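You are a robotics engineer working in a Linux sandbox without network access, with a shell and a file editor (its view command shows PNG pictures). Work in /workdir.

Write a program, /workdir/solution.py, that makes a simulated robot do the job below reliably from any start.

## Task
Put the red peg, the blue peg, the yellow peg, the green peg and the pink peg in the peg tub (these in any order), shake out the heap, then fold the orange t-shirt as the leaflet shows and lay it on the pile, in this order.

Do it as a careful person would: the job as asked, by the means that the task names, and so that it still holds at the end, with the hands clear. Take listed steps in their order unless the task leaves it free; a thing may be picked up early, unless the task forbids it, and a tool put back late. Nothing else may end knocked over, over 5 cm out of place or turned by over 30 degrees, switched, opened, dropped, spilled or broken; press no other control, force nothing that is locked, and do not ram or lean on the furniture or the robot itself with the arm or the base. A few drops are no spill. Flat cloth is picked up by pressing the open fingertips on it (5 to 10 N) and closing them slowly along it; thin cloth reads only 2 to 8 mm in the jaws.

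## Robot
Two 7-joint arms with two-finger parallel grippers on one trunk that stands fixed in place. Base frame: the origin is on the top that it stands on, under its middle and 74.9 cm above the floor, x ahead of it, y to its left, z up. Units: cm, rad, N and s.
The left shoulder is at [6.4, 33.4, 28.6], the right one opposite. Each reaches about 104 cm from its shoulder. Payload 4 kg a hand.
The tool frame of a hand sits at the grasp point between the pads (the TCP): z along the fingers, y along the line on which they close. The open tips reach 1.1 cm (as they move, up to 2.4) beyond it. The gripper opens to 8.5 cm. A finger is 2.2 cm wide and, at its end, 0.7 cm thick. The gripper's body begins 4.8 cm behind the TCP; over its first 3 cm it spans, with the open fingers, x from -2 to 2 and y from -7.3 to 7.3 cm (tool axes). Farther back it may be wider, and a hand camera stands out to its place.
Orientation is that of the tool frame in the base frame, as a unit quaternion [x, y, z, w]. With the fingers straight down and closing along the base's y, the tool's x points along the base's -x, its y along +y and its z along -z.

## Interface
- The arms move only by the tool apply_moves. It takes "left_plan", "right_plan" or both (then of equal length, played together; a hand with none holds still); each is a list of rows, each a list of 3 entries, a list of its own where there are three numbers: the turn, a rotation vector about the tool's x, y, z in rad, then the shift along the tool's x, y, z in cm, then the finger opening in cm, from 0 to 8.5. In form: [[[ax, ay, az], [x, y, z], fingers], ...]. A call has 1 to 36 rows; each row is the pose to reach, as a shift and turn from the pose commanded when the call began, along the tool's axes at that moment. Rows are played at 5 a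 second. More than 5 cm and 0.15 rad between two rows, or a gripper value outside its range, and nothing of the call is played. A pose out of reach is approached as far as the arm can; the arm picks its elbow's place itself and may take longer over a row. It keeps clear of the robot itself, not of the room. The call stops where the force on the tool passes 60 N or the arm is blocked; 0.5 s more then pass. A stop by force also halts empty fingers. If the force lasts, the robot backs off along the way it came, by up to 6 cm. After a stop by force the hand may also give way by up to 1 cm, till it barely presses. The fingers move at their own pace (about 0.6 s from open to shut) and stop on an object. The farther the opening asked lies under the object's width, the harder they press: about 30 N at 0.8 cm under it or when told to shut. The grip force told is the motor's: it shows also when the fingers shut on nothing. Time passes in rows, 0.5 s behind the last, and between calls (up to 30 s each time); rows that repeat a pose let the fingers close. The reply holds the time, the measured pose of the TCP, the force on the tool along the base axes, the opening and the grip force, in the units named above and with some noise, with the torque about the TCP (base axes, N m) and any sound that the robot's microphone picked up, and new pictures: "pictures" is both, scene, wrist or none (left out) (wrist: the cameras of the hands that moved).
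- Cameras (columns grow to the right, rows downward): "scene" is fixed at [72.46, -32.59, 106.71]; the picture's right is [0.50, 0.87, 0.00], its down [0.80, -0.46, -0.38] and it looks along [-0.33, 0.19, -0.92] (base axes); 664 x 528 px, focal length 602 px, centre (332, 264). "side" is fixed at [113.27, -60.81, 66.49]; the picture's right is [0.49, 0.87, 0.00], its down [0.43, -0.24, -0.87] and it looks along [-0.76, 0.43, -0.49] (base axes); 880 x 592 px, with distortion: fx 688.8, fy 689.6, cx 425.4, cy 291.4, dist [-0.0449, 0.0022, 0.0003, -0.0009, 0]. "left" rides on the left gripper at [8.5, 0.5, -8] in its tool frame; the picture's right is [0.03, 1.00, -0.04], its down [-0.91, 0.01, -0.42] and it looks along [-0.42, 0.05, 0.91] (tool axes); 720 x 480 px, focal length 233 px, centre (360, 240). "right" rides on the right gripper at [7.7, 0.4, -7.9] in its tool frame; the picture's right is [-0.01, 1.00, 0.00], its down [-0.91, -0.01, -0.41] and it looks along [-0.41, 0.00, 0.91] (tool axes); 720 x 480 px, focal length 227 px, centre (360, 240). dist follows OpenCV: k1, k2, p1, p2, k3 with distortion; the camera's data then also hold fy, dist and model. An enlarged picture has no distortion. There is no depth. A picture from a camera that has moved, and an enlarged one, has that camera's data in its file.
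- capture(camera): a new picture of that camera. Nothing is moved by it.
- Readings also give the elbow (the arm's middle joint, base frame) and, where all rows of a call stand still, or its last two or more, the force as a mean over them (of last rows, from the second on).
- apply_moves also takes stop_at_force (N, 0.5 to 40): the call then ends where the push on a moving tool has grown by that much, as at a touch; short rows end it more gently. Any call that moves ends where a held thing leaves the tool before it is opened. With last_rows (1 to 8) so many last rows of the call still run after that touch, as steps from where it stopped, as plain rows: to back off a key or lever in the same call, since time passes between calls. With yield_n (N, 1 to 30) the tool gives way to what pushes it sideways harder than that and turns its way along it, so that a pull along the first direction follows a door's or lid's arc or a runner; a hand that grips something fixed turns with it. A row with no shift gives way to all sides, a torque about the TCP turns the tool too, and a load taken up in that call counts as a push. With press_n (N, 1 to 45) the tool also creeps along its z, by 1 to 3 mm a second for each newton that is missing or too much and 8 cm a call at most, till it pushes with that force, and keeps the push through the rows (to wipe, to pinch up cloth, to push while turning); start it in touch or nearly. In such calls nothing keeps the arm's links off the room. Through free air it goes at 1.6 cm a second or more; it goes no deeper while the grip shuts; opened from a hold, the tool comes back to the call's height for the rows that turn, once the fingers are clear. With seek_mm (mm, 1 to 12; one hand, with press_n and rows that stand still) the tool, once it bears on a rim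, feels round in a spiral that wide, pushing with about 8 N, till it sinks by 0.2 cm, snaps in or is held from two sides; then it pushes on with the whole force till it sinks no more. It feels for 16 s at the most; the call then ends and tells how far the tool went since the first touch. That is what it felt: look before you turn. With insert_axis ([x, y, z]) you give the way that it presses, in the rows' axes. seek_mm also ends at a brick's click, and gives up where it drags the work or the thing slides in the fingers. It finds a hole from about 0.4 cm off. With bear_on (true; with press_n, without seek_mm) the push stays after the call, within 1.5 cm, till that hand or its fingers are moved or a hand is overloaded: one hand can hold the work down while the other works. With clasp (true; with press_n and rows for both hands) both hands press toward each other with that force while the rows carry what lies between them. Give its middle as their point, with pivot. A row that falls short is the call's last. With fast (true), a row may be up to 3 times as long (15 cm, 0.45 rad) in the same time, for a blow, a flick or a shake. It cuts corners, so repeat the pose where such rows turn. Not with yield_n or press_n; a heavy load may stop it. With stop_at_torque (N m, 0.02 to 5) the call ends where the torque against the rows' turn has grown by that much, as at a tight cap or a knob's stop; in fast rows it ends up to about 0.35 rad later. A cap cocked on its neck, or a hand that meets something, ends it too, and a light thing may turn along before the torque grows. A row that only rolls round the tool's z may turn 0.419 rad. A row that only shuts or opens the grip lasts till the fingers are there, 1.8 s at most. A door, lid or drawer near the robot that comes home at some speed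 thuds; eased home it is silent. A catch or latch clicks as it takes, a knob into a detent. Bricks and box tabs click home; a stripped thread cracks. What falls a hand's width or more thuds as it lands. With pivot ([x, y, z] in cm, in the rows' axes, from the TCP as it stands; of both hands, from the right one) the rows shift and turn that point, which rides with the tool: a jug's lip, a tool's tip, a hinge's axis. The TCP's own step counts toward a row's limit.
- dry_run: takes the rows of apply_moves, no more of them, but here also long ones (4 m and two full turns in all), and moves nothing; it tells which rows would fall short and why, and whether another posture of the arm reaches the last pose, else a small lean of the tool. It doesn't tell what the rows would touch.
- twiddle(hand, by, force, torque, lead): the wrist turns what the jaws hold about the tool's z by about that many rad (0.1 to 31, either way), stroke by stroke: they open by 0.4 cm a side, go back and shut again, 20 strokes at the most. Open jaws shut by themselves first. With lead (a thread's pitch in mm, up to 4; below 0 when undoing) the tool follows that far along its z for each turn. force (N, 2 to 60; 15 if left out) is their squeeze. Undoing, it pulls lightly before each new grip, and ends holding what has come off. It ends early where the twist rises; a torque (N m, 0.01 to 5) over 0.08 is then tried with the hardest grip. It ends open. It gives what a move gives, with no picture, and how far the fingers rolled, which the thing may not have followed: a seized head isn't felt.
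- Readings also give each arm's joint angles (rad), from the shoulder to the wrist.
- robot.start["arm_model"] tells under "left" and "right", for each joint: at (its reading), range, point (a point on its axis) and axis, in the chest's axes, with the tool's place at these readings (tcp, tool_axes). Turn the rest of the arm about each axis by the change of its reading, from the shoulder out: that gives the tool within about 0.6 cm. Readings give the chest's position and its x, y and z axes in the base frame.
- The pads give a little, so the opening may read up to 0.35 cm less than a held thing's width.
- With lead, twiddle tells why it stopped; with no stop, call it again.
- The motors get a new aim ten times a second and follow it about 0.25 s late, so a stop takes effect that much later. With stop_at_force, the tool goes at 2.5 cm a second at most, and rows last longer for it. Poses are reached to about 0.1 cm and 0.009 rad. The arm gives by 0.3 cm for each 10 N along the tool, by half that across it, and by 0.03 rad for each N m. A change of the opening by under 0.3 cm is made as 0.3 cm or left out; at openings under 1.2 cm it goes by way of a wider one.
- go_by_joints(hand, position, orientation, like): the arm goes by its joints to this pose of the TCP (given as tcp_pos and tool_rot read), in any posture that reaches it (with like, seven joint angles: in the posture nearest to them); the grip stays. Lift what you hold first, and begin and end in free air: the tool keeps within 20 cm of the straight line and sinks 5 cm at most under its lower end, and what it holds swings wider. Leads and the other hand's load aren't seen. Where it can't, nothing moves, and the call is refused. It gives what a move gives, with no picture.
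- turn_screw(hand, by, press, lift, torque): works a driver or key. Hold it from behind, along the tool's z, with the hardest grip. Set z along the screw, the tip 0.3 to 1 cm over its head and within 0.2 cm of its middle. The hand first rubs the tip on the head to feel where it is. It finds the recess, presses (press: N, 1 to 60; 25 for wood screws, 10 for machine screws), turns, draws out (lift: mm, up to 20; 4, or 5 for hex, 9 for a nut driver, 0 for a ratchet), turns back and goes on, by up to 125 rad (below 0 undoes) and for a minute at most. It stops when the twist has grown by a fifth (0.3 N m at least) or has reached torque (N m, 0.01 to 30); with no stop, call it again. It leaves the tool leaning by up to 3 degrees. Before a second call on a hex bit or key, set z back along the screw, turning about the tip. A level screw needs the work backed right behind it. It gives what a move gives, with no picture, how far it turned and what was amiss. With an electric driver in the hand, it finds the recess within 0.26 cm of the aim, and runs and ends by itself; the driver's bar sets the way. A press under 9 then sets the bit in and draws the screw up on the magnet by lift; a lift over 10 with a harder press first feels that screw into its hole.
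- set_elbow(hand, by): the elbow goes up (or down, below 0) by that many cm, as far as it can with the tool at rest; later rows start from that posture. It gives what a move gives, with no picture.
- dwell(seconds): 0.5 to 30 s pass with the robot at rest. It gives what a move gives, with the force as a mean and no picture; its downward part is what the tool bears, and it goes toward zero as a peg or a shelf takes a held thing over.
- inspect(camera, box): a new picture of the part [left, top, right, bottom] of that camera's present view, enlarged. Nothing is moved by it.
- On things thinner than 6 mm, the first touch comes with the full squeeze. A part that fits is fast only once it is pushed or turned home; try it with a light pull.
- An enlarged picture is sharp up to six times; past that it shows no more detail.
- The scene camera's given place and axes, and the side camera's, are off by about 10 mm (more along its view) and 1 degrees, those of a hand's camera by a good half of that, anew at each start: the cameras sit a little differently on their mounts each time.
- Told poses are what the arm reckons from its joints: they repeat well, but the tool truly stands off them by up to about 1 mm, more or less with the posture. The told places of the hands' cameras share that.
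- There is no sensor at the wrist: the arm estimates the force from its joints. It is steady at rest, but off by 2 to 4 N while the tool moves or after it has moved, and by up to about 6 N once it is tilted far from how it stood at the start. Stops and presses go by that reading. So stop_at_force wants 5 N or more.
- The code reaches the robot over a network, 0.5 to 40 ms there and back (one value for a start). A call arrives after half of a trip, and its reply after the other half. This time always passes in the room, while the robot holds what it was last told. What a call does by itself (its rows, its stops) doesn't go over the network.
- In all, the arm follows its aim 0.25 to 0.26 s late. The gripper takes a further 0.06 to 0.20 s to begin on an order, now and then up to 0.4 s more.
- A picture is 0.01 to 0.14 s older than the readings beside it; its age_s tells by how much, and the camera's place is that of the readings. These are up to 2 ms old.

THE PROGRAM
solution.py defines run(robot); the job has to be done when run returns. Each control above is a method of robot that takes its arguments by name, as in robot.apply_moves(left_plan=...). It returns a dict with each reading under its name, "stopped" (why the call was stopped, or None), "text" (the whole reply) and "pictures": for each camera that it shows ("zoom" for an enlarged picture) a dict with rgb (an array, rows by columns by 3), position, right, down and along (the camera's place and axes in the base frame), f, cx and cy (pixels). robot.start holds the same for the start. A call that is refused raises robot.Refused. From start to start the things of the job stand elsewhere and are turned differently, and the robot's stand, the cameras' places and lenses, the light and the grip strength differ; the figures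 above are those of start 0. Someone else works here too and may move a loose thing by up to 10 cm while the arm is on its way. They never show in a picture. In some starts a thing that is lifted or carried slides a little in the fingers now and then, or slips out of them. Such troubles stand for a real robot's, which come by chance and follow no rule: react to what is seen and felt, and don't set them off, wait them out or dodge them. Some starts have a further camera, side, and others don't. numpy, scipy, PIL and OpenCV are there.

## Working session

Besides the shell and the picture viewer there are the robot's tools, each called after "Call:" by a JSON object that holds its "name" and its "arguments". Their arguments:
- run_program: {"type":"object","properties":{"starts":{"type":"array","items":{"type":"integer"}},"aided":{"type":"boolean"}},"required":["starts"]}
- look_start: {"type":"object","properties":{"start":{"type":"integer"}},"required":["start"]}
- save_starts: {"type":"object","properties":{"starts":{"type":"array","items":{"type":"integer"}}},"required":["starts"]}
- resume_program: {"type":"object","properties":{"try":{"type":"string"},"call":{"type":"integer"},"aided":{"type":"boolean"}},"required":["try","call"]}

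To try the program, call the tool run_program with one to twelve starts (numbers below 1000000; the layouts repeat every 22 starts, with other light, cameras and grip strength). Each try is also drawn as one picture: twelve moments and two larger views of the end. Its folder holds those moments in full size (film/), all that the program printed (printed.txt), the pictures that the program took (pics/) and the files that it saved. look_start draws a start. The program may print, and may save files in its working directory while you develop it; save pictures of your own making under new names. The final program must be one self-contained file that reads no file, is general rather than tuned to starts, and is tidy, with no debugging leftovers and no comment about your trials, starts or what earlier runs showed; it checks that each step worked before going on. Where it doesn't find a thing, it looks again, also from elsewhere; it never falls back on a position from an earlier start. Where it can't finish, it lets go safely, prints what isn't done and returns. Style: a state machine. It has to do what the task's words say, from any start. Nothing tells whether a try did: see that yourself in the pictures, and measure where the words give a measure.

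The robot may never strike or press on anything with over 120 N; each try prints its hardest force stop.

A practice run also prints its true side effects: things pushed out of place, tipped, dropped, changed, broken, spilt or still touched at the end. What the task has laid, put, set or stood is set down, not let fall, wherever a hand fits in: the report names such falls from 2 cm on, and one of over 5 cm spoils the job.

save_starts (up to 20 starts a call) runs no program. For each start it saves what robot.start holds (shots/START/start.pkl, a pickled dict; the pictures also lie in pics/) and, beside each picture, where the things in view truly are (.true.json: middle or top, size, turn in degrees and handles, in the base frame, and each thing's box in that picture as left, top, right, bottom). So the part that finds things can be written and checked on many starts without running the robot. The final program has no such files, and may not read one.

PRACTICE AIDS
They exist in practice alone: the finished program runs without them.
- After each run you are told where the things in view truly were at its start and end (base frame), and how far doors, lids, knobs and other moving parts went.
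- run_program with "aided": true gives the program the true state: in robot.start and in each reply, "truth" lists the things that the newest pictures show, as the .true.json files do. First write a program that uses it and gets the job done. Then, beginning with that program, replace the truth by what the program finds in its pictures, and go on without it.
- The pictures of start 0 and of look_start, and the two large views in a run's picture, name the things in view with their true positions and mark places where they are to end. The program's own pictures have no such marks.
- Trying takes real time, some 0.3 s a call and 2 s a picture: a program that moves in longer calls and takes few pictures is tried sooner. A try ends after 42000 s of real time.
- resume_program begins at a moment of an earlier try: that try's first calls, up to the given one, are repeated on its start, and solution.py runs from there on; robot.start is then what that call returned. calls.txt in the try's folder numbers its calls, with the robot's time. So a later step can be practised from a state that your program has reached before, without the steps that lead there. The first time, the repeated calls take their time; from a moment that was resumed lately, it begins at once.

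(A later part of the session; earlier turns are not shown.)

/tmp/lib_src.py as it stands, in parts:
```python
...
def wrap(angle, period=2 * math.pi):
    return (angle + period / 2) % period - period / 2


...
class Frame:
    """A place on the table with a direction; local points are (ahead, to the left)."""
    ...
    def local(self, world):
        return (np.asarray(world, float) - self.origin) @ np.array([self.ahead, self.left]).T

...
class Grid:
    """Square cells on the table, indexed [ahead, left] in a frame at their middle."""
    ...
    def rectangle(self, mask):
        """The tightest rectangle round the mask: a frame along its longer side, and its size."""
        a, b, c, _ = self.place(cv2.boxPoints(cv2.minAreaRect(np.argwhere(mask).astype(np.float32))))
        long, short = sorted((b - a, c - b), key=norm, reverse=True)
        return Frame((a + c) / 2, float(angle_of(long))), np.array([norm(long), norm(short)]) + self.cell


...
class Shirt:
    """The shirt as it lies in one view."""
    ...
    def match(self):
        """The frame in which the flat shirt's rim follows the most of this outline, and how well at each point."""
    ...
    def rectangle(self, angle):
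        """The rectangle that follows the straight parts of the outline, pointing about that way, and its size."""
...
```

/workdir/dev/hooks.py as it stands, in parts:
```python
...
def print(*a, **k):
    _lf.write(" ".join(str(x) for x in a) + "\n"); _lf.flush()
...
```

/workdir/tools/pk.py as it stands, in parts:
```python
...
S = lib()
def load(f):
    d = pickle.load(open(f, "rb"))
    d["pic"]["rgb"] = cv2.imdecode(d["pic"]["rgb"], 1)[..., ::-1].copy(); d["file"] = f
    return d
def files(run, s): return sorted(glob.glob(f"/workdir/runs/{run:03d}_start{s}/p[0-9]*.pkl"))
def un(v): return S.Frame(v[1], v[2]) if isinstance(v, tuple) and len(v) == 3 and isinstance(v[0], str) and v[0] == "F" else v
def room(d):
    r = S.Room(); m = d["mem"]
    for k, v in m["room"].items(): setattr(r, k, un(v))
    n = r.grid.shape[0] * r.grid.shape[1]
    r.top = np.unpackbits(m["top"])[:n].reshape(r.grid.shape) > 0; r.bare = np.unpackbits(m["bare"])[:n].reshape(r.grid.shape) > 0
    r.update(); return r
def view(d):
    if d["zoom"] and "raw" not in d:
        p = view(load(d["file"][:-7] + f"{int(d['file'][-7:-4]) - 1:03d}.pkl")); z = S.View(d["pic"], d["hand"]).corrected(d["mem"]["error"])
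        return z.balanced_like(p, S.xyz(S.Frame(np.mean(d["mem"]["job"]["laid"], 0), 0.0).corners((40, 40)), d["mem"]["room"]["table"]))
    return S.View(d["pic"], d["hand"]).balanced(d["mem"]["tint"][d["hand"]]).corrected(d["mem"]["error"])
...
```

```bash
cd /workdir && tail -n +120 dev/src/30_shirt.py; cat tools/skew2.py; cat dev/hooks.py; awk '/== lay_on_pile/,/== check_pile/' runs/035_start72/log.txt | sed -E 's/\[[0-9]+s\] //; s/ qL.*//' | cut -c1-170 | head -24
```

```text
    def covers(self, frame, ahead, left):
        """The share of a stretch of a frame that lies under the cloth."""
        return self.grid.at(self.mask, frame.world(list(itertools.product(range(*ahead), range(*left))))).mean()

    def outermost(self, direction):
        return self.outline[np.argmax(self.outline @ direction)]

    def corners(self, frame, angle):
        """The outermost points at that angle to the left and to the right of a frame's direction."""
        return np.array([self.outermost(along(frame.angle + side * angle)) for side in (1, -1)])

    def edge(self, start, direction):
        """Where the cloth ends on the way from a point within it."""
        ray = start + np.arange(0, 40, 0.1)[:, None] * direction
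        return ray[np.argmin(self.grid.at(self.mask, ray))]

    def rear_corner(self, frame, side):
        """The point of the edge behind a frame that lies a finger's width in from its left (1) or right (-1) end."""
        rear = frame.local(self.edge(frame.origin, -frame.ahead))[0]
        half = side * frame.local(self.edge(frame.world((rear + 3.5, 0)), side * frame.left))[1]
        return self.edge(frame.world((rear + 3.5, side * np.clip(half - 1.7, 5.8, 7.6))), -frame.ahead)

    def rectangle(self, angle):
        """The rectangle that follows the straight parts of the outline, pointing about that way, and its size."""
        frame = Frame(self.centre, angle + wrap(self.grid.rectangle(self.mask)[0].angle - angle, math.pi / 2))
        for _ in range(2):
            spans = np.linspace(-0.33, 0.33, 9)[:, None] * np.ptp(frame.local(self.outline), axis=0)
            left, right = (frame.local([self.edge(frame.world((v, 0)), s * frame.left) for v in spans[:, 0]]) for s in (1, -1))
            top, bottom = (frame.local([self.edge(frame.world((0, u)), s * frame.ahead) for u in spans[:, 1]]) for s in (1, -1))
            high, low = np.array([top[:, 0].max(), left[:, 1].mean()]), np.array([bottom[:, 0].mean(), right[:, 1].mean()])
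            frame = Frame(frame.world((high + low) / 2), frame.angle + np.polyfit(*(left + right).T, 1)[0])
        return frame, high - low

    def sticks_out(self, frame, size):
        """How far the cloth stands out beyond a rectangle."""
        return (np.abs(frame.local(self.outline)) - size / 2).max()


class Places:
    """Many frames on the table, so that the costs of all can be worked out at once."""

    def __init__(self, origin, angle):
        self.origin, self.angle = np.reshape(origin, (-1, 2)), np.ravel(angle)
        self.ahead = along(self.angle)

    @classmethod
    def roomy(cls, room, outline):
        """The frames within reach in which cloth of this outline has the most room."""
        xy = room.grid.xy[::2, ::2][((room.clear > 0) & (room.inland > 0))[::2, ::2]]
        xy = xy[(xy[:, 0] > 0) & (norm(xy) < 96)]
        every = cls(np.repeat(xy, 36, 0), np.tile(np.radians(np.arange(0, 360, 10)), len(xy)))
        cost = every.crowding(room, outline) + sum(every.one_hand(point) for point in outline[::len(outline) // 4])
        best = np.argsort(cost)[:4000]
        return cls(every.origin[best], every.angle[best])

    def at(self, local, height=0.0):
        return xyz(self.origin + local[0] * self.ahead + local[1] * across(self.ahead), height)

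    def crowding(self, room, outline, borne=None):
        """The cost of too little room for an outline, of which the table has to bear all but the cuffs, or just its middle."""
        borne = np.array(borne or (np.inf, 19.0 if outline is OUTLINE else np.inf))
        things = 0.2 * over(3.0, room.clear) ** 2 + 2.0 * over(1.5, room.clear) + 0.03 * over(7.0, room.clear) + 0.4 * room.floor
        edge = 0.2 * over(2.5, room.inland) ** 2 + 0.03 * over(7.0, room.inland)
        rim = walk(outline, 5.0)[0]
        return sum(room.grid.at(things, self.at(p)) + room.grid.at(edge, self.at(np.clip(p, -borne, borne)))
                   for p in [*rim, *(rim[::3] + rim.mean(0)) / 2, rim.mean(0)])

    def gap(self, size, points):
        """How far a rectangle in each frame stays from all of these points."""
        offsets = np.reshape(points, (-1, 1, 2)) - self.origin
        local = np.stack([(offsets * axis).sum(-1) for axis in (self.ahead, across(self.ahead))], -1)
        return norm(over(np.abs(local), np.divide(size, 2))).min(0, initial=99.0)

    def one_hand(self, *points):
        return np.min([sum(strain(hand, self.at(p)) for p in points) for hand in HANDS], 0)

    def two_hands(self, local, side, height=0.0):
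        """The strain with the left hand at a local point, mirrored if `side` is -1, and the right one opposite."""
        return pair_strain(self.at((local[0], side * local[1]), height), self.at((local[0], -side * local[1]), height))

    def frame(self, k):
        return Frame(self.origin[k], float(self.angle[k]))

    def best(self, cost):
        return float(np.min(cost)), self.frame(np.argmin(cost))

    def few(self, cost, count):
        """The best frames that differ from each other, with their costs."""
        cost = np.array(cost, float)
        for _ in range(count):
            least, frame = self.best(cost)
            yield least, frame
            cost[norm(self.origin - frame.origin) / 7 + np.abs(wrap(self.angle - frame.angle)) / deg(28) < 1] += 1000

import sys,math,re; sys.path.insert(0,'/workdir/tools')
from pk import *
for run in map(int,sys.argv[1:]):
  for s in sorted(int(d.split('start')[1]) for d in glob.glob(f'/workdir/runs/{run:03d}_start*')):
    before=None; L={int(m[1]):l for l in open(f'/workdir/runs/{run:03d}_start{s}/log.txt') if (m:=re.match(r'   c(\d+) ',l))}
    for f in files(run,s):
        d=pickle.load(open(f,'rb')); T=d['truth']
        if not d['zoom']: continue
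        t=T['orange t-shirt']; n=int(f[-7:-4])
        if d['state']=='lay_on_pile': fr=un(d['mem']['job']['frame']); before=(fr.local(t['neck'][:2]),fr.local(np.array(t['own_corners'])[:2,:2]).mean(0),n,fr)
        if d['state']=='check_pile' and before:
            p=un(d['mem']['room']['pile']); R=[]
            for k in range(before[2],n):
                h=[(eval(m[2]),float(m[3]),eval(m[4]),float(m[5]),eval(m[6])) for m in re.finditer(r'([LR])\[([^\]]+)\] h(\S+) l\[([^\]]+)\] o(\S+) F\[([^\]]+)\]',L.get(k,''))]
                if len(h)==2 and max(h[0][3],h[1][3])<2.5: R.append(h)
            a,b=R[0],R[-1]; sg=np.sign(p.local(b[0][0][:2])[1])  # + = toward left hand
            nk=(p.local(t['neck'][:2])[1]+before[0][1])*sg; hm=(p.local(np.array(t['own_corners'])[:2,:2]).mean(0)[1]+before[1][1])*sg
            def roll(h): u=S.unit(np.subtract(h[0][0],h[1][0])[:2]); return [round(float(u@x[2])) for x in h]
            def tw(h): u=math.degrees(S.angle_of(np.subtract(h[0][0],h[1][0])[:2])); return [round((x[1]-u+90)%180-90) for x in h]
            print(f"{run}:{s} neck {nk:+.1f} hem {hm:+.1f} o {a[0][3]} {a[1][3]} > {b[0][3]} {b[1][3]} F {a[0][4][2]} {a[1][4][2]} roll {roll(a)}>{roll(R[-2])}>{roll(b)} twist {tw(a)}>{tw(b)} v {[round(float(before[3].local(x[0][:2])[0]),1) for x in a]}"); before=None


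# ======== development hooks
import os, time, pickle, traceback, builtins
_lf = open("log.txt", "a"); _t0 = time.time(); _S = {"n": 0, "truth": {}, "t": 0, "pic": 0, "job": None}
def print(*a, **k):
    _lf.write(" ".join(str(x) for x in a) + "\n"); _lf.flush()
def _r(v, n=1): return np.round(np.asarray(v, float), n).tolist()
def _short(t):
    for a, b in (("the force on the tool changed by as much as was asked; the commanded pose now lies on the row's line, as far along as the tool got", "TOUCH"), (", approached as far as the arm can", ""), (" (1 is at the shoulder)", ""), ("; the commanded pose is now the measured one", ""), (" (the readings are from after the stop)", "")): t = t.replace(a, b)
    return t
_call = Arms.call
def _logged(self, control, **kw):
    _S["n"] += 1
    try: rep = _call(self, control, **kw)
    except Trouble as e:
        print("   REFUSED", control, e); raise
    _S["t"] = self.now["t"]
    if "truth" in rep:
        tr = rep["truth"]; tr = tr["things"] if isinstance(tr, dict) else tr
        for x in tr: _S["truth"][x["name"]] = dict(x, call=_S["n"])
    rows = len(kw.get("left_plan") or kw.get("right_plan") or [])
    o = f"   c{_S['n']} [{time.time()-_t0:.0f}s] t={self.now['t']} {control[:7]}{rows or ''}"
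    for h in HANDS:
        if h + "_plan" in kw or kw.get("hand") == h:
            p = self.pose(h)
            o += f" {h[0].upper()}{_r(p[:3])} h{math.degrees(p[3]):.0f} l{_r(np.degrees(p[4:6]),0)} o{self.opening(h)} F{_r(self.force(h),0)} sw{self.swivel(h):.0f}".replace(", ", ",").replace(".0,", ",").replace(".0]", "]")
    extra = [l for l in rep["text"].split("\n") if not l.startswith(("t:", "left_", "right_", "chest", "left joints", "right joints", "taken", "truth", "stops so far")) and "times; it has" not in l]
    if extra and control == "apply_moves": o += " !! " + _short(" / ".join(extra))[:200] + f" qL{self.now['left_joint angles']} qR{self.now['right_joint angles']}" * ("reach" in rep["text"])
    if control in ("capture", "inspect"):
        _S["pic"] += 1; pic = dict(next(iter(rep["pictures"].values())))
        pic["rgb"] = cv2.imencode(".jpg", np.asarray(pic["rgb"], np.uint8)[..., ::-1], [cv2.IMWRITE_JPEG_QUALITY, 97, cv2.IMWRITE_JPEG_SAMPLING_FACTOR, cv2.IMWRITE_JPEG_SAMPLING_FACTOR_444])[1]
        pickle.dump(dict(pic=pic, hand=kw["camera"], truth=_S["truth"], state=_S.get("state"), zoom=control == "inspect", mem=_memory()), open(f"p{_S['n']:03d}.pkl", "wb"))
        sh = _S["truth"].get("orange t-shirt")
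        if sh and control == "inspect": o += f" # open {sh['lies_open']} top {sh['top_z']} own {[_r(c[:2],0) for c in sh['own_corners']]} neck {_r(sh['neck'],0)}"
    print(o)
    return rep
Arms.call = _logged
def _plain(v): return ("F", v.origin, v.angle) if isinstance(v, Frame) else v
def _memory():
    j = _S["job"]
    if j is None: return None
    r = j.room
    return dict(room={k: _plain(getattr(r, k)) for k in ("table", "leaflet", "pile", "board", "tub", "heap")}, top=np.packbits(r.top), bare=np.packbits(r.bare),
                error=j.eyes.error, tint=j.eyes.tint, grip=dict(j.arms.grip),
                job={k: _plain(v) for k, v in vars(j).items() if k not in ("room", "arms", "eyes", "cloth", "views", "shirt", "peg", "pegs", "fallback", "layout", "pile", "board", "stands_tried") and not callable(v)})
def _wrap_state(name):
    f = getattr(Job, name)
    def g(self, *a, **k):
        _S["state"] = name; print(f"== {name} t={_S['t']} c{_S['n']}")
        out = f(self, *a, **k)
        if name in ("survey", "touch_table", "study_pile"): print("   room", {k: (_r(v.origin), round(math.degrees(v.angle))) if isinstance(v, Frame) else v for k, v in vars(self.room).items() if k in ("table", "leaflet", "pile", "board", "tub", "heap")})
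        if name == "make_room": print("   bench", {s: (round(c, 1), _r(f.origin), round(math.degrees(f.angle))) for s, (c, f) in self.layout.benches.items()})
        if name in ("see_pile",): t = _S["truth"].get("folded cream t-shirt", {}); print("   pile", _r(self.room.pile.origin), round(math.degrees(self.room.pile.angle), 1), "true", t.get("centre"), t.get("yaw"))
        return out
    g.__name__ = name; setattr(Job, name, g)
for _n, _f in list(vars(Job).items()):
    if callable(_f) and not isinstance(_f, staticmethod) and _n not in ("__init__", "run", "again", "look", "see_shirt", "carry", "closed_end", "carrying", "done", "good_enough", "on_pile", "corner_spot", "put_back", "in_tub", "see_tray") and not _n.startswith("_"): _wrap_state(_n)
Job.measures = property(None, lambda self, m: print(f"   M c{_S['n']}", _S.get("state"), " ".join(f"{k}={float(v):.3g}" if abs(float(v)) < 100 else f"{k}={v:.0f}" for k, v in m.items()), "at", _r(self.frame.origin, 0), round(math.degrees(self.frame.angle)) % 360, "open", _S["truth"].get("orange t-shirt", {}).get("lies_open")))
_plan = Arms.plan
def _lplan(self, ways, from_here=True):
    t = time.process_time(); out = _plan(self, ways, from_here)
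    if from_here and out[1] > 5: print(f"   plan worst {out[1]:.1f} {time.process_time()-t:.2f}s", {h: [_r(w.at, 0) for w in ws if w] for h, ws in ways.items()} if out[1] > 15 else "")
    return out
Arms.plan = _lplan
def run(robot):
    try:
        _S["job"] = job = Job(robot)
        job.run()
    except Exception:
        print(traceback.format_exc())
    print(f"END t={_S['t']} real={time.time()-_t0:.0f} cpu={time.process_time():.0f}")
== lay_on_pile t=444.7 c230
   c231 t=447.2 apply_m8 R[32.8,-13.2,35.9] h-30 l[0,-0] o4.03 F[0,-0,2] sw0
   c232 t=447.2 capture
   c233 t=447.2 inspect # open 0.26 top 4.9 own [[46.0, -26.0], [50.0, -21.0], [46.0, -18.0], [38.0, -23.0]] neck [47.0, -26.0, 0.0]
   c234 t=453.8 apply_m17 L[39.6,-5.9,5.1] h42 l[-1,-17] o5.52 F[1,-0,1] sw9 R[29.3,-16.6,5.1] h27 l[2,-12] o5.57 F[1,-1,2] sw1
   c235 t=454.8 set_elb L[39.7,-5.8,5.2] h42 l[-1,-17] o5.52 F[1,-0,1] sw7
   c236 t=456.3 apply_m4 L[39.8,-5.7,0.2] h42 l[-1,-17] o5.52 F[0,0,1] sw7 R[29.3,-16.7,0.3] h27 l[3,-12] o5.57 F[1,2,1] sw2
   c237 t=457.6 apply_m1 L[41,-7.2,0.2] h42 l[-1,-17] o0.67 F[-0,-0,5] sw7 R[30.1,-18,0.2] h27 l[3,-12] o0.79 F[1,1,10] sw2
   c238 t=464.6 apply_m30 L[78.2,4.1,29.9] h-17 l[19,-22] o0.6 F[-3,0,-0] sw2 R[64.3,8.1,29.6] h-32 l[13,20] o0.72 F[4,-1,-0] sw2
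   c239 t=468.4 apply_m16 L[71.6,-17.3,6.4] h-17 l[19,-23] o0.6 F[-3,3,3] sw5 R[57.7,-12.8,6.5] h-32 l[9,14] o0.72 F[6,0,2] sw4
   c240 t=469.6 apply_m1 L[71.7,-17.5,6.8] h-17 l[19,-23] o4.51 F[-1,-0,-1] sw5 R[57.5,-12.9,6.9] h-32 l[8,14] o4.51 F[1,0,1] sw4
   c241 t=470.9 apply_m4 L[70.1,-22.2,6.4] h-17 l[15,-21] o4.51 F[0,1,-0] sw3 R[55.9,-17.7,6.5] h-32 l[8,14] o4.51 F[2,1,1] sw4
   c242 t=471.9 apply_m2 L[70.2,-22.2,13.4] h-17 l[13,-29] o4.51 F[1,-1,-0] sw3 R[56.1,-17.7,13.5] h-32 l[19,16] o4.51 F[2,-0,2] sw5
== check_pile t=471.9 c242
== lay_on_pile t=721.0 c366
   c367 t=725.0 apply_m12 L[20.9,-14,36.1] h-45 l[0,0] o4.03 F[-1,0,0] sw3 R[42,-44,36] h0 l[0,-0] o4.03 F[1,0,2] sw0
   c368 t=725.0 capture
   c369 t=725.0 inspect # open 0.29 top 4.0 own [[18.0, -24.0], [24.0, -27.0], [32.0, -27.0], [17.0, -18.0]] neck [21.0, -29.0, 0.0]
   plan worst 28.3 0.30s {'right': [[42.0, -44.0, 36.0], [43.0, -29.0, 21.0], [38.0, -15.0, 15.0], [38.0, -15.0, 5.0], [38.0, -15.0, 5.0], [38.0, -15.0, 5.0], [38.0, -15.
   c370 t=730.7 apply_m17 L[24.8,-7.7,5] h-196 l[6,-14] o5.57 F[-0,-0,0] sw17 R[38.3,-14.7,5] h-30 l[-1,-14] o5.52 F[1,1,2] sw1
   c371 t=733.8 set_elb L[24.9,-7.7,5.1] h-196 l[6,-14] o5.57 F[1,0,0] sw1
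   c372 t=735.3 apply_m4 L[24.9,-7.6,0.3] h-195 l[6,-14] o5.57 F[-0,0,1] sw1 R[38.3,-14.8,0.3] h-31 l[4,-17] o5.57 F[0,1,2] sw3
   c373 t=736.6 apply_m1 L[24.6,-9.3,0.3] h-195 l[6,-14] o0.84 F[1,-0,6] sw1 R[37.5,-16.1,0.2] h-31 l[5,-16] o0.55 F[-1,-0,13] sw3
   c374 t=738.1 apply_m5 R[38.1,-15.5,0.1] h-31 l[5,-17] o6.05 F[-0,-2,3] sw3
```

```bash
cd /workdir && cat > tools/layreg.py <<'E'
import sys,math,re; sys.path.insert(0,'/workdir/tools')
from pk import *
X=[]
for run in map(int,sys.argv[1:]):
  for s in sorted(int(d.split('start')[1]) for d in glob.glob(f'/workdir/runs/{run:03d}_start*')):
    txt=open(f'/workdir/runs/{run:03d}_start{s}/log.txt').read().split('\n')
    before=None; L={int(m[1]):l for l in txt if (m:=re.match(r'   c(\d+) ',l))}
    M={int(m[1]):{k:float(v) for k,v in re.findall(r'(\w+)=(\S+)',l)} for l in txt if (m:=re.match(r'   M c(\d+) check_pile',l))}
    for f in files(run,s):
        d=pickle.load(open(f,'rb')); n=int(f[-7:-4])
        if not d['zoom']: continue
        if d['state']=='lay_on_pile':
            d=load(f); sh=S.Shirt(view(d),room(d),S.Grid(S.Frame(np.mean(d['mem']['job']['laid'],0),0.0),(50,50),0.125),0.8); fr,size=sh.rectangle(un(d['mem']['job']['frame']).angle); before=(fr,size,n)
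        if d['state']=='check_pile' and before and n in M:
            p=un(d['mem']['room']['pile']); R=[]; fr,size,n0=before; m=M[n]; before=None
            for k in range(n0,n):
                h=[(eval(q[2]),float(q[3]),eval(q[4]),float(q[5]),eval(q[6])) for q in re.finditer(r'([LR])\[([^\]]+)\] h(\S+) l\[([^\]]+)\] o(\S+) F\[([^\]]+)\]',L.get(k,''))]
                if len(h)==2 and max(h[0][3],h[1][3])<2.5: R.append(h)
            hi=[i for i,h in enumerate(R) if h[0][0][2]>20]
            if not hi or m['edges']>6: continue
            a,t,b=R[hi[0]-1],R[hi[-1]],R[-1]
            A=fr.local([x[0][:2] for x in a]); A=A[np.argsort(A[:,1])]; B=p.local([x[0][:2] for x in b]); o=np.argsort(B[:,1]); B=B[o]
            slant=math.degrees(math.atan2(A[1,0]-A[0,0],A[1,1]-A[0,1])); tn=math.radians(m['turn'])
            row=dict(free=m['du']+11.5*tn, closed=m['du']-11.5*tn, vfree=m['dv']+m['length']/2-11.45, vclosed=m['dv']-m['length']/2+11.45, wid=m['width']-size[1],
                     slant=slant, off=A[:,1].mean(), come=p.local(fr.origin)[1], rot=math.degrees(S.wrap(p.angle+math.pi-fr.angle)), do=b[o[1]][3]-b[o[0]][3], roll=float(np.mean([np.dot(x[2],p.left) for x in b])), roll0=-float(np.mean([np.dot(x[2],fr.left) for x in a])), pitch=float(np.mean([np.dot(x[2],p.ahead) for x in b])), dz=t[o[1]][0][2]-t[o[0]][0][2], len=size[0], bite=A[:,0].mean()+size[0]/2, w=size[1])
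            X.append(list(row.values()))
            if os.environ.get('V'): print(f"{run}:{s}"," ".join(f"{k} {v:.1f}" for k,v in row.items()))
X=np.array(X); K=list(row); C=np.corrcoef(X.T); print(len(X))
print("       "," ".join(f"{k:>6}" for k in K))
for nm,r in (("mean",X.mean(0)),("sd",X.std(0)),*zip(K[:5],C)): print(f"{nm:7}"," ".join(f"{v:6.2f}" for v in r))
np.save('/tmp/layreg.npy',X)
E
python3 tools/layreg.py 30 31 32 33 34 35
```

```text
Traceback (most recent call last):
  File "/workdir/tools/layreg.py", line 6, in <module>
    txt=open(f'/workdir/runs/{run:03d}_start{s}/log.txt').read().split('\n')
        ~~~~^^^^^^^^^^^^^^^^^^^^^^^^^^^^^^^^^^^^^^^^^^^^^
FileNotFoundError: [Errno 2] No such file or directory: '/workdir/runs/033_start24/log.txt'
```

```bash
cd /workdir && python3 tools/layreg.py 29 30 31 32 34 35;  V=1 python3 tools/layreg.py 34 35
```

```text
48
          free closed  vfree vclosed    wid  slant    off   come    rot     do   roll  roll0  pitch     dz    len   bite      w
mean      0.10  -0.11  -0.38  -0.50   0.45  -0.39   0.02  22.99 -11.61   0.04 -15.51 -12.47   0.52   0.07  22.11   2.85  17.81
sd        1.25   0.56   0.67   0.65   0.71   3.00   0.22  17.50  50.74   0.10   8.99  11.47   4.43   0.37   0.46   0.16   0.87
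free      1.00   0.42   0.10   0.08   0.09  -0.43   0.47  -0.30  -0.29   0.18   0.05  -0.51   0.16  -0.11   0.07   0.21  -0.22
closed    0.42   1.00   0.14  -0.05  -0.25  -0.40   0.34  -0.14  -0.14   0.07  -0.05  -0.41   0.17  -0.11  -0.03   0.02   0.08
vfree     0.10   0.14   1.00   0.33   0.11  -0.08   0.12  -0.19   0.12   0.16  -0.15  -0.13   0.29   0.10   0.34  -0.09  -0.05
vclosed   0.08  -0.05   0.33   1.00   0.04   0.15   0.33   0.04   0.12   0.16   0.03   0.07   0.35   0.09  -0.45  -0.09  -0.27
wid       0.09  -0.25   0.11   0.04   1.00  -0.15   0.15  -0.23  -0.03   0.15  -0.58  -0.31  -0.05  -0.09  -0.04   0.11  -0.35
34:44 free 0.2 closed -0.6 vfree 0.0 vclosed 0.0 wid 1.5 slant 0.9 off -0.0 come 21.6 rot -13.7 do 0.1 roll -28.2 roll0 -25.5 pitch -4.0 dz 0.3 len 21.4 bite 2.9 w 17.3
34:45 free -0.7 closed -0.5 vfree -0.9 vclosed 1.0 wid 0.1 slant 1.9 off -0.1 come 56.3 rot 77.8 do 0.1 roll -3.0 roll0 9.2 pitch 0.2 dz 0.1 len 21.6 bite 2.7 w 17.2
34:47 free 0.3 closed -0.5 vfree -0.1 vclosed -0.3 wid 0.5 slant 5.3 off -0.1 come -19.8 rot -39.9 do 0.2 roll -6.8 roll0 -9.2 pitch 6.4 dz 0.8 len 22.2 bite 2.9 w 17.7
34:50 free -0.8 closed 0.7 vfree -0.4 vclosed 0.0 wid -1.0 slant -1.4 off 0.3 come 15.6 rot -44.9 do 0.0 roll -16.8 roll0 -11.9 pitch 6.7 dz 0.0 len 21.8 bite 2.9 w 18.3
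34:51 free 1.7 closed 0.1 vfree 0.6 vclosed -0.9 wid 1.1 slant -3.9 off -0.2 come 22.7 rot -10.4 do 0.2 roll -23.6 roll0 -22.3 pitch -2.7 dz 0.5 len 22.5 bite 3.1 w 17.4
34:57 free 0.4 closed -0.5 vfree -0.5 vclosed -0.3 wid 0.8 slant -1.3 off 0.1 come -7.0 rot -92.5 do 0.1 roll -22.2 roll0 -25.1 pitch 3.9 dz 0.7 len 22.2 bite 3.0 w 17.7
34:58 free -0.6 closed -1.2 vfree 0.3 vclosed 1.5 wid -0.1 slant 1.3 off 0.1 come 55.5 rot 71.1 do 0.0 roll 0.0 roll0 11.9 pitch 0.5 dz 0.1 len 22.3 bite 2.8 w 18.0
34:59 free 1.4 closed 0.1 vfree 0.5 vclosed -0.2 wid 1.1 slant -0.5 off 0.1 come 23.4 rot 7.8 do -0.1 roll -22.6 roll0 -25.0 pitch -6.0 dz -0.1 len 22.7 bite 3.0 w 17.3
34:63 free 0.6 closed 0.3 vfree -0.4 vclosed -1.0 wid -0.1 slant -1.8 off -0.0 come 30.8 rot -59.3 do -0.1 roll -8.1 roll0 -9.0 pitch -0.2 dz -0.3 len 21.8 bite 2.6 w 17.2
34:64 free -1.4 closed -1.6 vfree -1.2 vclosed -1.2 wid -0.0 slant 7.4 off -0.4 come 30.1 rot -64.5 do -0.2 roll -16.9 roll0 -12.0 pitch -8.8 dz 0.3 len 22.5 bite 2.9 w 19.2
34:65 free 1.4 closed -0.1 vfree -0.3 vclosed -1.4 wid 0.3 slant -3.2 off -0.1 come 32.8 rot 4.6 do 0.2 roll -3.1 roll0 -3.0 pitch -4.3 dz -0.1 len 22.6 bite 2.9 w 17.6
35:66 free -1.7 closed 0.4 vfree -0.2 vclosed 0.0 wid 1.1 slant 0.1 off -0.0 come 17.2 rot -43.8 do 0.0 roll -29.9 roll0 -22.2 pitch 4.6 dz -0.1 len 21.6 bite 2.9 w 18.0
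35:67 free -0.5 closed -0.7 vfree -0.6 vclosed -0.9 wid 0.5 slant -0.2 off -0.1 come 36.1 rot -84.9 do 0.0 roll -15.5 roll0 -12.1 pitch -3.8 dz 0.4 len 22.5 bite 3.0 w 18.0
35:68 free 0.5 closed 0.0 vfree -0.2 vclosed -0.6 wid 0.9 slant -0.2 off 0.0 come 26.1 rot 19.0 do 0.0 roll -22.1 roll0 -19.1 pitch 0.4 dz 0.0 len 22.2 bite 2.8 w 18.4
35:69 free -2.1 closed -0.7 vfree -0.7 vclosed -0.9 wid 0.6 slant 7.6 off -0.2 come 17.7 rot 26.0 do -0.0 roll -21.8 roll0 -12.6 pitch 4.1 dz 0.1 len 22.0 bite 2.8 w 19.9
35:70 free -1.9 closed -0.3 vfree -0.3 vclosed -0.4 wid 0.6 slant 0.7 off -0.2 come 22.2 rot 34.0 do 0.2 roll -11.7 roll0 3.0 pitch 4.6 dz -0.1 len 21.6 bite 3.0 w 18.6
35:71 free 1.9 closed -1.0 vfree -0.7 vclosed -1.2 wid 1.4 slant -7.0 off 0.4 come -5.4 rot -66.4 do 0.2 roll -21.8 roll0 -23.8 pitch 8.3 dz -1.0 len 22.6 bite 3.4 w 18.5
35:72 free -3.4 closed -1.2 vfree -0.9 vclosed -0.9 wid 1.9 slant -2.4 off -0.3 come 21.3 rot -59.3 do 0.1 roll -14.7 roll0 9.0 pitch -0.2 dz -0.3 len 21.9 bite 2.8 w 18.3
35:72 free -0.1 closed 1.0 vfree -0.3 vclosed -1.0 wid -0.6 slant -3.2 off 0.2 come 32.1 rot 35.0 do 0.1 roll -8.1 roll0 -12.4 pitch 1.4 dz -0.1 len 22.3 bite 2.8 w 20.1
35:80 free 1.7 closed 0.5 vfree -2.1 vclosed -1.0 wid -0.2 slant 0.9 off 0.0 come 37.5 rot -74.1 do 0.0 roll -13.0 roll0 -18.5 pitch -0.5 dz -0.1 len 21.9 bite 2.9 w 18.5
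35:85 free 0.8 closed -0.2 vfree 0.0 vclosed -0.5 wid -0.0 slant 1.2 off 0.2 come 33.7 rot -69.6 do 0.0 roll -10.0 roll0 -9.2 pitch 3.5 dz 0.0 len 22.2 bite 2.8 w 18.2
35:86 free -0.8 closed -0.2 vfree -1.3 vclosed -0.9 wid -0.3 slant -0.7 off -0.2 come 34.1 rot -73.4 do 0.0 roll -15.6 roll0 -16.0 pitch -3.8 dz 0.5 len 21.6 bite 2.7 w 17.3
35:87 free 0.9 closed 0.1 vfree -2.4 vclosed -1.1 wid -0.1 slant -1.8 off -0.1 come 30.5 rot 15.9 do -0.1 roll -0.2 roll0 -6.4 pitch -3.5 dz -0.1 len 21.9 bite 3.0 w 16.9
35:87 free 0.8 closed -0.3 vfree -0.5 vclosed -0.9 wid 0.7 slant 0.4 off -0.1 come 30.7 rot 8.3 do 0.0 roll -0.1 roll0 0.0 pitch -4.0 dz -0.1 len 22.7 bite 2.9 w 17.5
24
          free closed  vfree vclosed    wid  slant    off   come    rot     do   roll  roll0  pitch     dz    len   bite      w
mean     -0.05  -0.27  -0.52  -0.54   0.45  -0.00  -0.03  24.83 -20.72   0.06 -13.99 -10.92   0.11   0.06  22.11   2.90  18.04
sd        1.35   0.62   0.69   0.68   0.70   3.24   0.18  16.81  48.96   0.10   8.81  11.03   4.35   0.36   0.38   0.15   0.81
free      1.00   0.34   0.06  -0.22  -0.07  -0.41   0.49  -0.09  -0.07   0.13   0.10  -0.43  -0.12  -0.10   0.46   0.47  -0.37
closed    0.34   1.00   0.05  -0.11  -0.39  -0.35   0.45   0.04   0.07   0.05  -0.01  -0.31   0.16  -0.09  -0.19  -0.13  -0.04
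vfree     0.06   0.05   1.00   0.37   0.30  -0.08   0.27  -0.14   0.22   0.23  -0.27  -0.11   0.16   0.15   0.26   0.02  -0.04
vclosed  -0.22  -0.11   0.37   1.00  -0.07   0.21   0.25   0.25   0.45   0.02   0.07   0.31   0.24   0.19  -0.33  -0.24  -0.21
wid      -0.07  -0.39   0.30  -0.07   1.00  -0.16  -0.18  -0.39  -0.08   0.32  -0.52  -0.22  -0.01  -0.13   0.13   0.41  -0.16
```

```bash
cd /workdir && python3 tools/layreg.py 29 30 31 32 34 35 >/dev/null; cat > /tmp/reg.py <<'E'
import numpy as np
X=np.load('/tmp/layreg.npy'); K="free closed vfree vclosed wid slant off come rot do roll roll0 pitch dz len bite w".split(); D=dict(zip(K,X.T))
def fit(y,*f):
    A=np.c_[np.ones(len(X)),np.array([eval(k,{'np':np},D) for k in f]).T]; Y=eval(y,{},D); c=np.linalg.lstsq(A,Y,rcond=None)[0]; r=Y-A@c; s=r.std()*np.sqrt(len(r)/(len(r)-len(c))); se=s*np.sqrt(np.diag(np.linalg.inv(A.T@A)))
    print(y,f"sd {Y.std():.2f}->{s:.2f}"," ".join(f"{k}:{a:.3f}({a/b:.1f})" for k,a,b in zip(('1',)+f,c,se)))
fit('free','slant','off','roll','roll0','come','rot','do','dz')
fit('free','slant','off','roll-roll0')
fit('free','slant','off','roll','roll0')
fit('closed','slant','off','roll','roll0','come','rot','do','dz')
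fit('vfree','len','bite','pitch','abs(roll)','abs(free)')
fit('vclosed','len','bite','pitch','abs(roll)')
fit('wid','abs(roll)','abs(roll-roll0)','w','abs(slant)')
E
python3 /tmp/reg.py; sed -n '/def stances/,/def nudge/p' dev/src/10_arms.py | tail -n +32
```

```text
free sd 1.25->0.73 1:0.379(1.2) slant:-0.056(-1.3) off:1.888(3.6) roll:0.101(6.0) roll0:-0.104(-6.5) come:-0.002(-0.2) rot:0.004(1.4) do:0.277(0.2) dz:-0.277(-0.8)
free sd 1.25->0.71 1:0.295(2.6) slant:-0.065(-1.8) off:2.064(4.3) roll-roll0:0.090(7.3)
free sd 1.25->0.72 1:0.340(1.6) slant:-0.066(-1.8) off:2.082(4.2) roll:0.092(6.0) roll0:-0.089(-7.0)
closed sd 0.56->0.48 1:-0.187(-0.9) slant:-0.048(-1.7) off:0.562(1.6) roll:0.027(2.5) roll0:-0.035(-3.3) come:0.003(0.6) rot:0.002(1.1) do:-0.255(-0.3) dz:-0.040(-0.2)
vfree sd 0.67->0.59 1:-13.546(-3.1) len:0.669(3.4) bite:-0.579(-1.1) pitch:0.051(2.6) abs(roll):0.013(1.4) abs(free):-0.189(-1.6)
vclosed sd 0.65->0.58 1:12.265(2.9) len:-0.573(-3.1) bite:-0.011(-0.0) pitch:0.043(2.2) abs(roll):-0.005(-0.6)
wid sd 0.71->0.56 1:5.244(2.9) abs(roll):0.044(4.9) abs(roll-roll0):0.016(1.3) w:-0.318(-3.0) abs(slant):0.038(0.9)
        return Stances(hand, poses[keep], cost[keep], self.room, 450)

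    def _viewpoints(self, hand, way, cameras, heading, lean):
        """The fingertips' places for these places of the camera, and the cost of what it would miss."""
        offset, camera_axes, half_field = self.mount[hand]
        axes = tool_axes(heading, lean)
        rays = unit(way.sees - cameras[:, None]) @ axes
        seen = rays @ camera_axes.T
        outside = over(np.abs(np.arctan2(seen[..., :2], seen[..., 2:])), np.arctan(half_field) - 0.05).sum(-1)
        covered = over(np.arctan2(-rays[..., 0], rays[..., 2]), math.atan2(offset[0] - 1.8, 2.5 - offset[2]))
        return cameras - axes @ offset + tip_offset(axes, way.grip), 25 * (outside + covered).max(1)

    def plan(self, ways, from_here=True):
        """The cheapest poses through each hand's ways, and the cost of the worst point and of the whole.

        For a way that is None, the hand stays as it stands now.
        """
        count = len(next(iter(ways.values())))
        stances, steps = {}, {}
        for hand in HANDS if from_here else ways:
            path = [None] * from_here + ways.get(hand, [None] * count)
            still = Stances(hand, self.pose(hand)[None], 0.0, self.room)
            still.cost[:] = 0
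            known = {key: self.stances(hand, way) if way else still for key, way in {id(way): way for way in path}.items()}
            stances[hand] = [known[id(way)] for way in path]
            steps[hand] = [self._step_cost(a.poses, b.poses, *((way.turn, way.rigid) if a is not b and way else ()))
                           for a, b, way in zip(stances[hand], stances[hand][1:], path[1:])]
        extra = {hand: [0.0] * len(stances[hand]) for hand in stances}
        chosen = {hand: self._cheapest(stances[hand], steps[hand], extra[hand]) for hand in stances}
        for slim, hand in itertools.product((True, False), HANDS) if len(stances) == 2 else ():
            extra[hand] = [self.nearness(own.gaps_to(other, choice, slim)) for own, other, choice
                           in zip(stances[hand], stances[OTHER[hand]], chosen[OTHER[hand]][0])]
            chosen[hand] = self._cheapest(stances[hand], steps[hand], extra[hand])
        worst = max((stance.cost + more)[choice] for hand in stances for stance, more, choice
                    in list(zip(stances[hand], extra[hand], chosen[hand][0]))[-count:])
        poses = {hand: np.array([s.poses[c] for s, c in zip(stances[hand], chosen[hand][0])])[-count:] for hand in ways}
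        return poses, worst, sum(total for _, total in chosen.values())

    @staticmethod
    def _step_cost(before, after, turn=0.0, rigid=0.0):
        before, after = before.astype(np.float32), after.astype(np.float32)
        twist = np.abs(after[None, :, 3] - before[:, None, 3] - np.float32(turn))
        swing = np.hypot(after[None, :, 4] - before[:, None, 4], after[None, :, 5] - before[:, None, 5])
        stiff = 1.5 if max(before[0, 6], after[0, 6]) < 2 else 0.15
        short = 1 + 20 * math.exp(-norm(after[0, :3] - before[0, :3]) / 3)
        first, second = ((poses[:, 4:6] * along(poses[:, 3])).sum(1) for poses in (before, after))
        wrench = twist + np.abs(second - first[:, None])
        return short * (stiff * twist + 0.3 * swing) + 0.2 * twist ** 2 + 0.6 * swing ** 2 + rigid * wrench

    @staticmethod
    def _cheapest(stances, steps, extra):
        total, back = stances[0].cost + extra[0], []
        for stance, step, more in zip(stances[1:], steps, extra[1:]):
            through = total[:, None].astype(np.float32) + step
            back.append(through.argmin(0))
            total = through.min(0) + stance.cost + more
        choices = [int(total.argmin())]
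        for pointers in reversed(back):
            choices.insert(0, int(pointers[choices[0]]))
        return choices, float(total.min())

    def cost(self, ways):
        return self.plan(ways, from_here=False)[2]

    def route(self, ways, then):
        """Poses through the ways from which those in `then` can follow, and the cost of the worst point.

        More points are put in where the straight way between two poses is worse than either.
        """
        more = max(map(len, then.values()), default=0)
        for _ in range(3):
            count = len(next(iter(ways.values())))
            poses, worst, _ = self.plan({hand: path + then.get(hand, path[-1:] * more) for hand, path in ways.items()})
            paths = {hand: np.vstack([self.pose(hand), *poses.get(hand, [self.pose(hand)] * count)[:count]]) for hand in HANDS}
            left, right = (Stances(hand, np.linspace(path[:-1], path[1:], 7).reshape(-1, 7), 0.0, self.room)
                           for hand, path in paths.items())
            cost = (np.maximum(left.cost, right.cost) + self.nearness(left.gaps(right))).reshape(7, count)
            excess = cost.max(0) - np.maximum(cost[0], cost[-1])
            if excess.max() < 2:
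                break
            ways = {hand: list(path) for hand, path in ways.items()}
            for k, (hand, path) in itertools.product(np.flatnonzero(excess >= 2)[::-1], ways.items()):
                way = path[k] and replace(path[k], turn=path[k].turn / 2)
                path[k:k + 1] = [way and Way(paths[hand][k:k + 2, :3].mean(0), way.grip, turn=way.turn), way]
        return {hand: paths[hand][1:] for hand in ways}, max(worst, excess.max())

    # ---- moving

    def play(self, poses, pace=STEADY, hold=0, **options):
        """Go through the poses; returns whether a touch that was asked for ended the move."""
        paths = {hand: [self.pose(hand)] for hand in poses}
        for goals in zip(*poses.values()):
            stretches = [(path[-1], goal) for path, goal in zip(paths.values(), goals)]
            landing = pace[0] > 5 and any(goal[2] < min(start[2] - 1, self.room.table + 10) for start, goal in stretches)
            rows = next((n for n in range(1, 60) if all(self._within(hand, np.linspace(*stretch, n + 1), STEADY if landing else pace)
                                                        for hand, stretch in zip(paths, stretches))), 60)
            for path, stretch in zip(paths.values(), stretches):
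                path.extend(np.linspace(*stretch, rows + 1)[1:])
        paths = {hand: np.array(path[1:] + path[-1:] * hold) for hand, path in paths.items()}
        if pace[0] > 5:
            options["fast"] = True
        done, setbacks = 0, 0
        while done < len(next(iter(paths.values()))):
            part = {hand: path[done:done + 36] for hand, path in paths.items()}
            gives = bool(self.pressing) or "press_n" in options
            reply = self.call("apply_moves", pictures="none", **options,
                              **{hand + "_plan": self._rows(hand, path) for hand, path in part.items()})
            self.grip.update({hand: float(path[-1, 6]) for hand, path in part.items()})
            slipped = "left the tool" in (reply["stopped"] or "")
            if reply["stopped"] and not slipped:
                if "stop_at_force" in options:
                    return True
                raise Trouble(f"a move was stopped: {reply['stopped']}")
            if "fast" in options and not slipped and self._misses(part)[-1] > 0.6:
                self.call("dwell", seconds=0.5)
            misses = self._misses(part)
            if not slipped and (misses[-1] < 1.5 or gives):
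                self.pressing = {hand: tool_of(path[-1])[1] for hand, path in part.items() if "press_n" in options}
                done += 36
                continue
            if slipped and any(self.opening(hand) < self.grip[hand] + 0.08 for hand in part if self.grip[hand] < 2):
                raise Trouble("what was held left the fingers")
            blocked = max(norm(self.force(hand)) for hand in part) > 12
            if blocked or setbacks > 2 or not (slipped or any([self.raise_elbow(hand) for hand in part])):
                self.meetings += "other arm" in reply["text"]
                raise Trouble("a move fell short")
            done, setbacks = done + int(misses.argmin()), setbacks + 1
        return False

    def _misses(self, paths):
        """How far the hands are from each row of their paths."""
        return np.max([norm((path - self.pose(hand))[:, :6] * [1, 1, 1, 0, 5, 5]) for hand, path in paths.items()], 0)

    @staticmethod
    def _within(hand, path, pace):
        """Whether these rows keep to a pace, and ask no more of the shoulder and the elbow than they can follow."""
        tcp, axes = tool_of(path)
        turns = Rotation.from_matrix(axes[:-1].transpose(0, 2, 1) @ axes[1:]).magnitude()
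        wrist = tcp - WRIST_TO_TCP * axes[..., 2]
        forearm = unit(wrist - raised_elbow(hand, wrist)[1])
        return (norm(np.diff(path[:, :3], axis=0)).max() <= pace[0] and norm(np.diff(tcp, axis=0)).max() <= pace[0] + 0.6
                and turns.max() <= pace[1] and norm(np.diff(forearm, axis=0)).max() <= max(0.16, pace[1] - 0.14)
                and np.abs(wrap(np.diff(azimuth(hand, wrist)))).max() <= 0.24)

    def _rows(self, hand, path):
        origin, start = self.tool(hand)
        start = self.pressing.get(hand, start)
        tcp, axes = tool_of(path)
        turns, shifts = Rotation.from_matrix(start.T @ axes).as_rotvec(), (tcp - origin) @ start
        return [[t.tolist(), s.tolist(), float(g)] for t, s, g in zip(turns, shifts, np.clip(path[:, 6], 0, 8.5))]

    def nudge(self, shifts, grip=None, **options):
```

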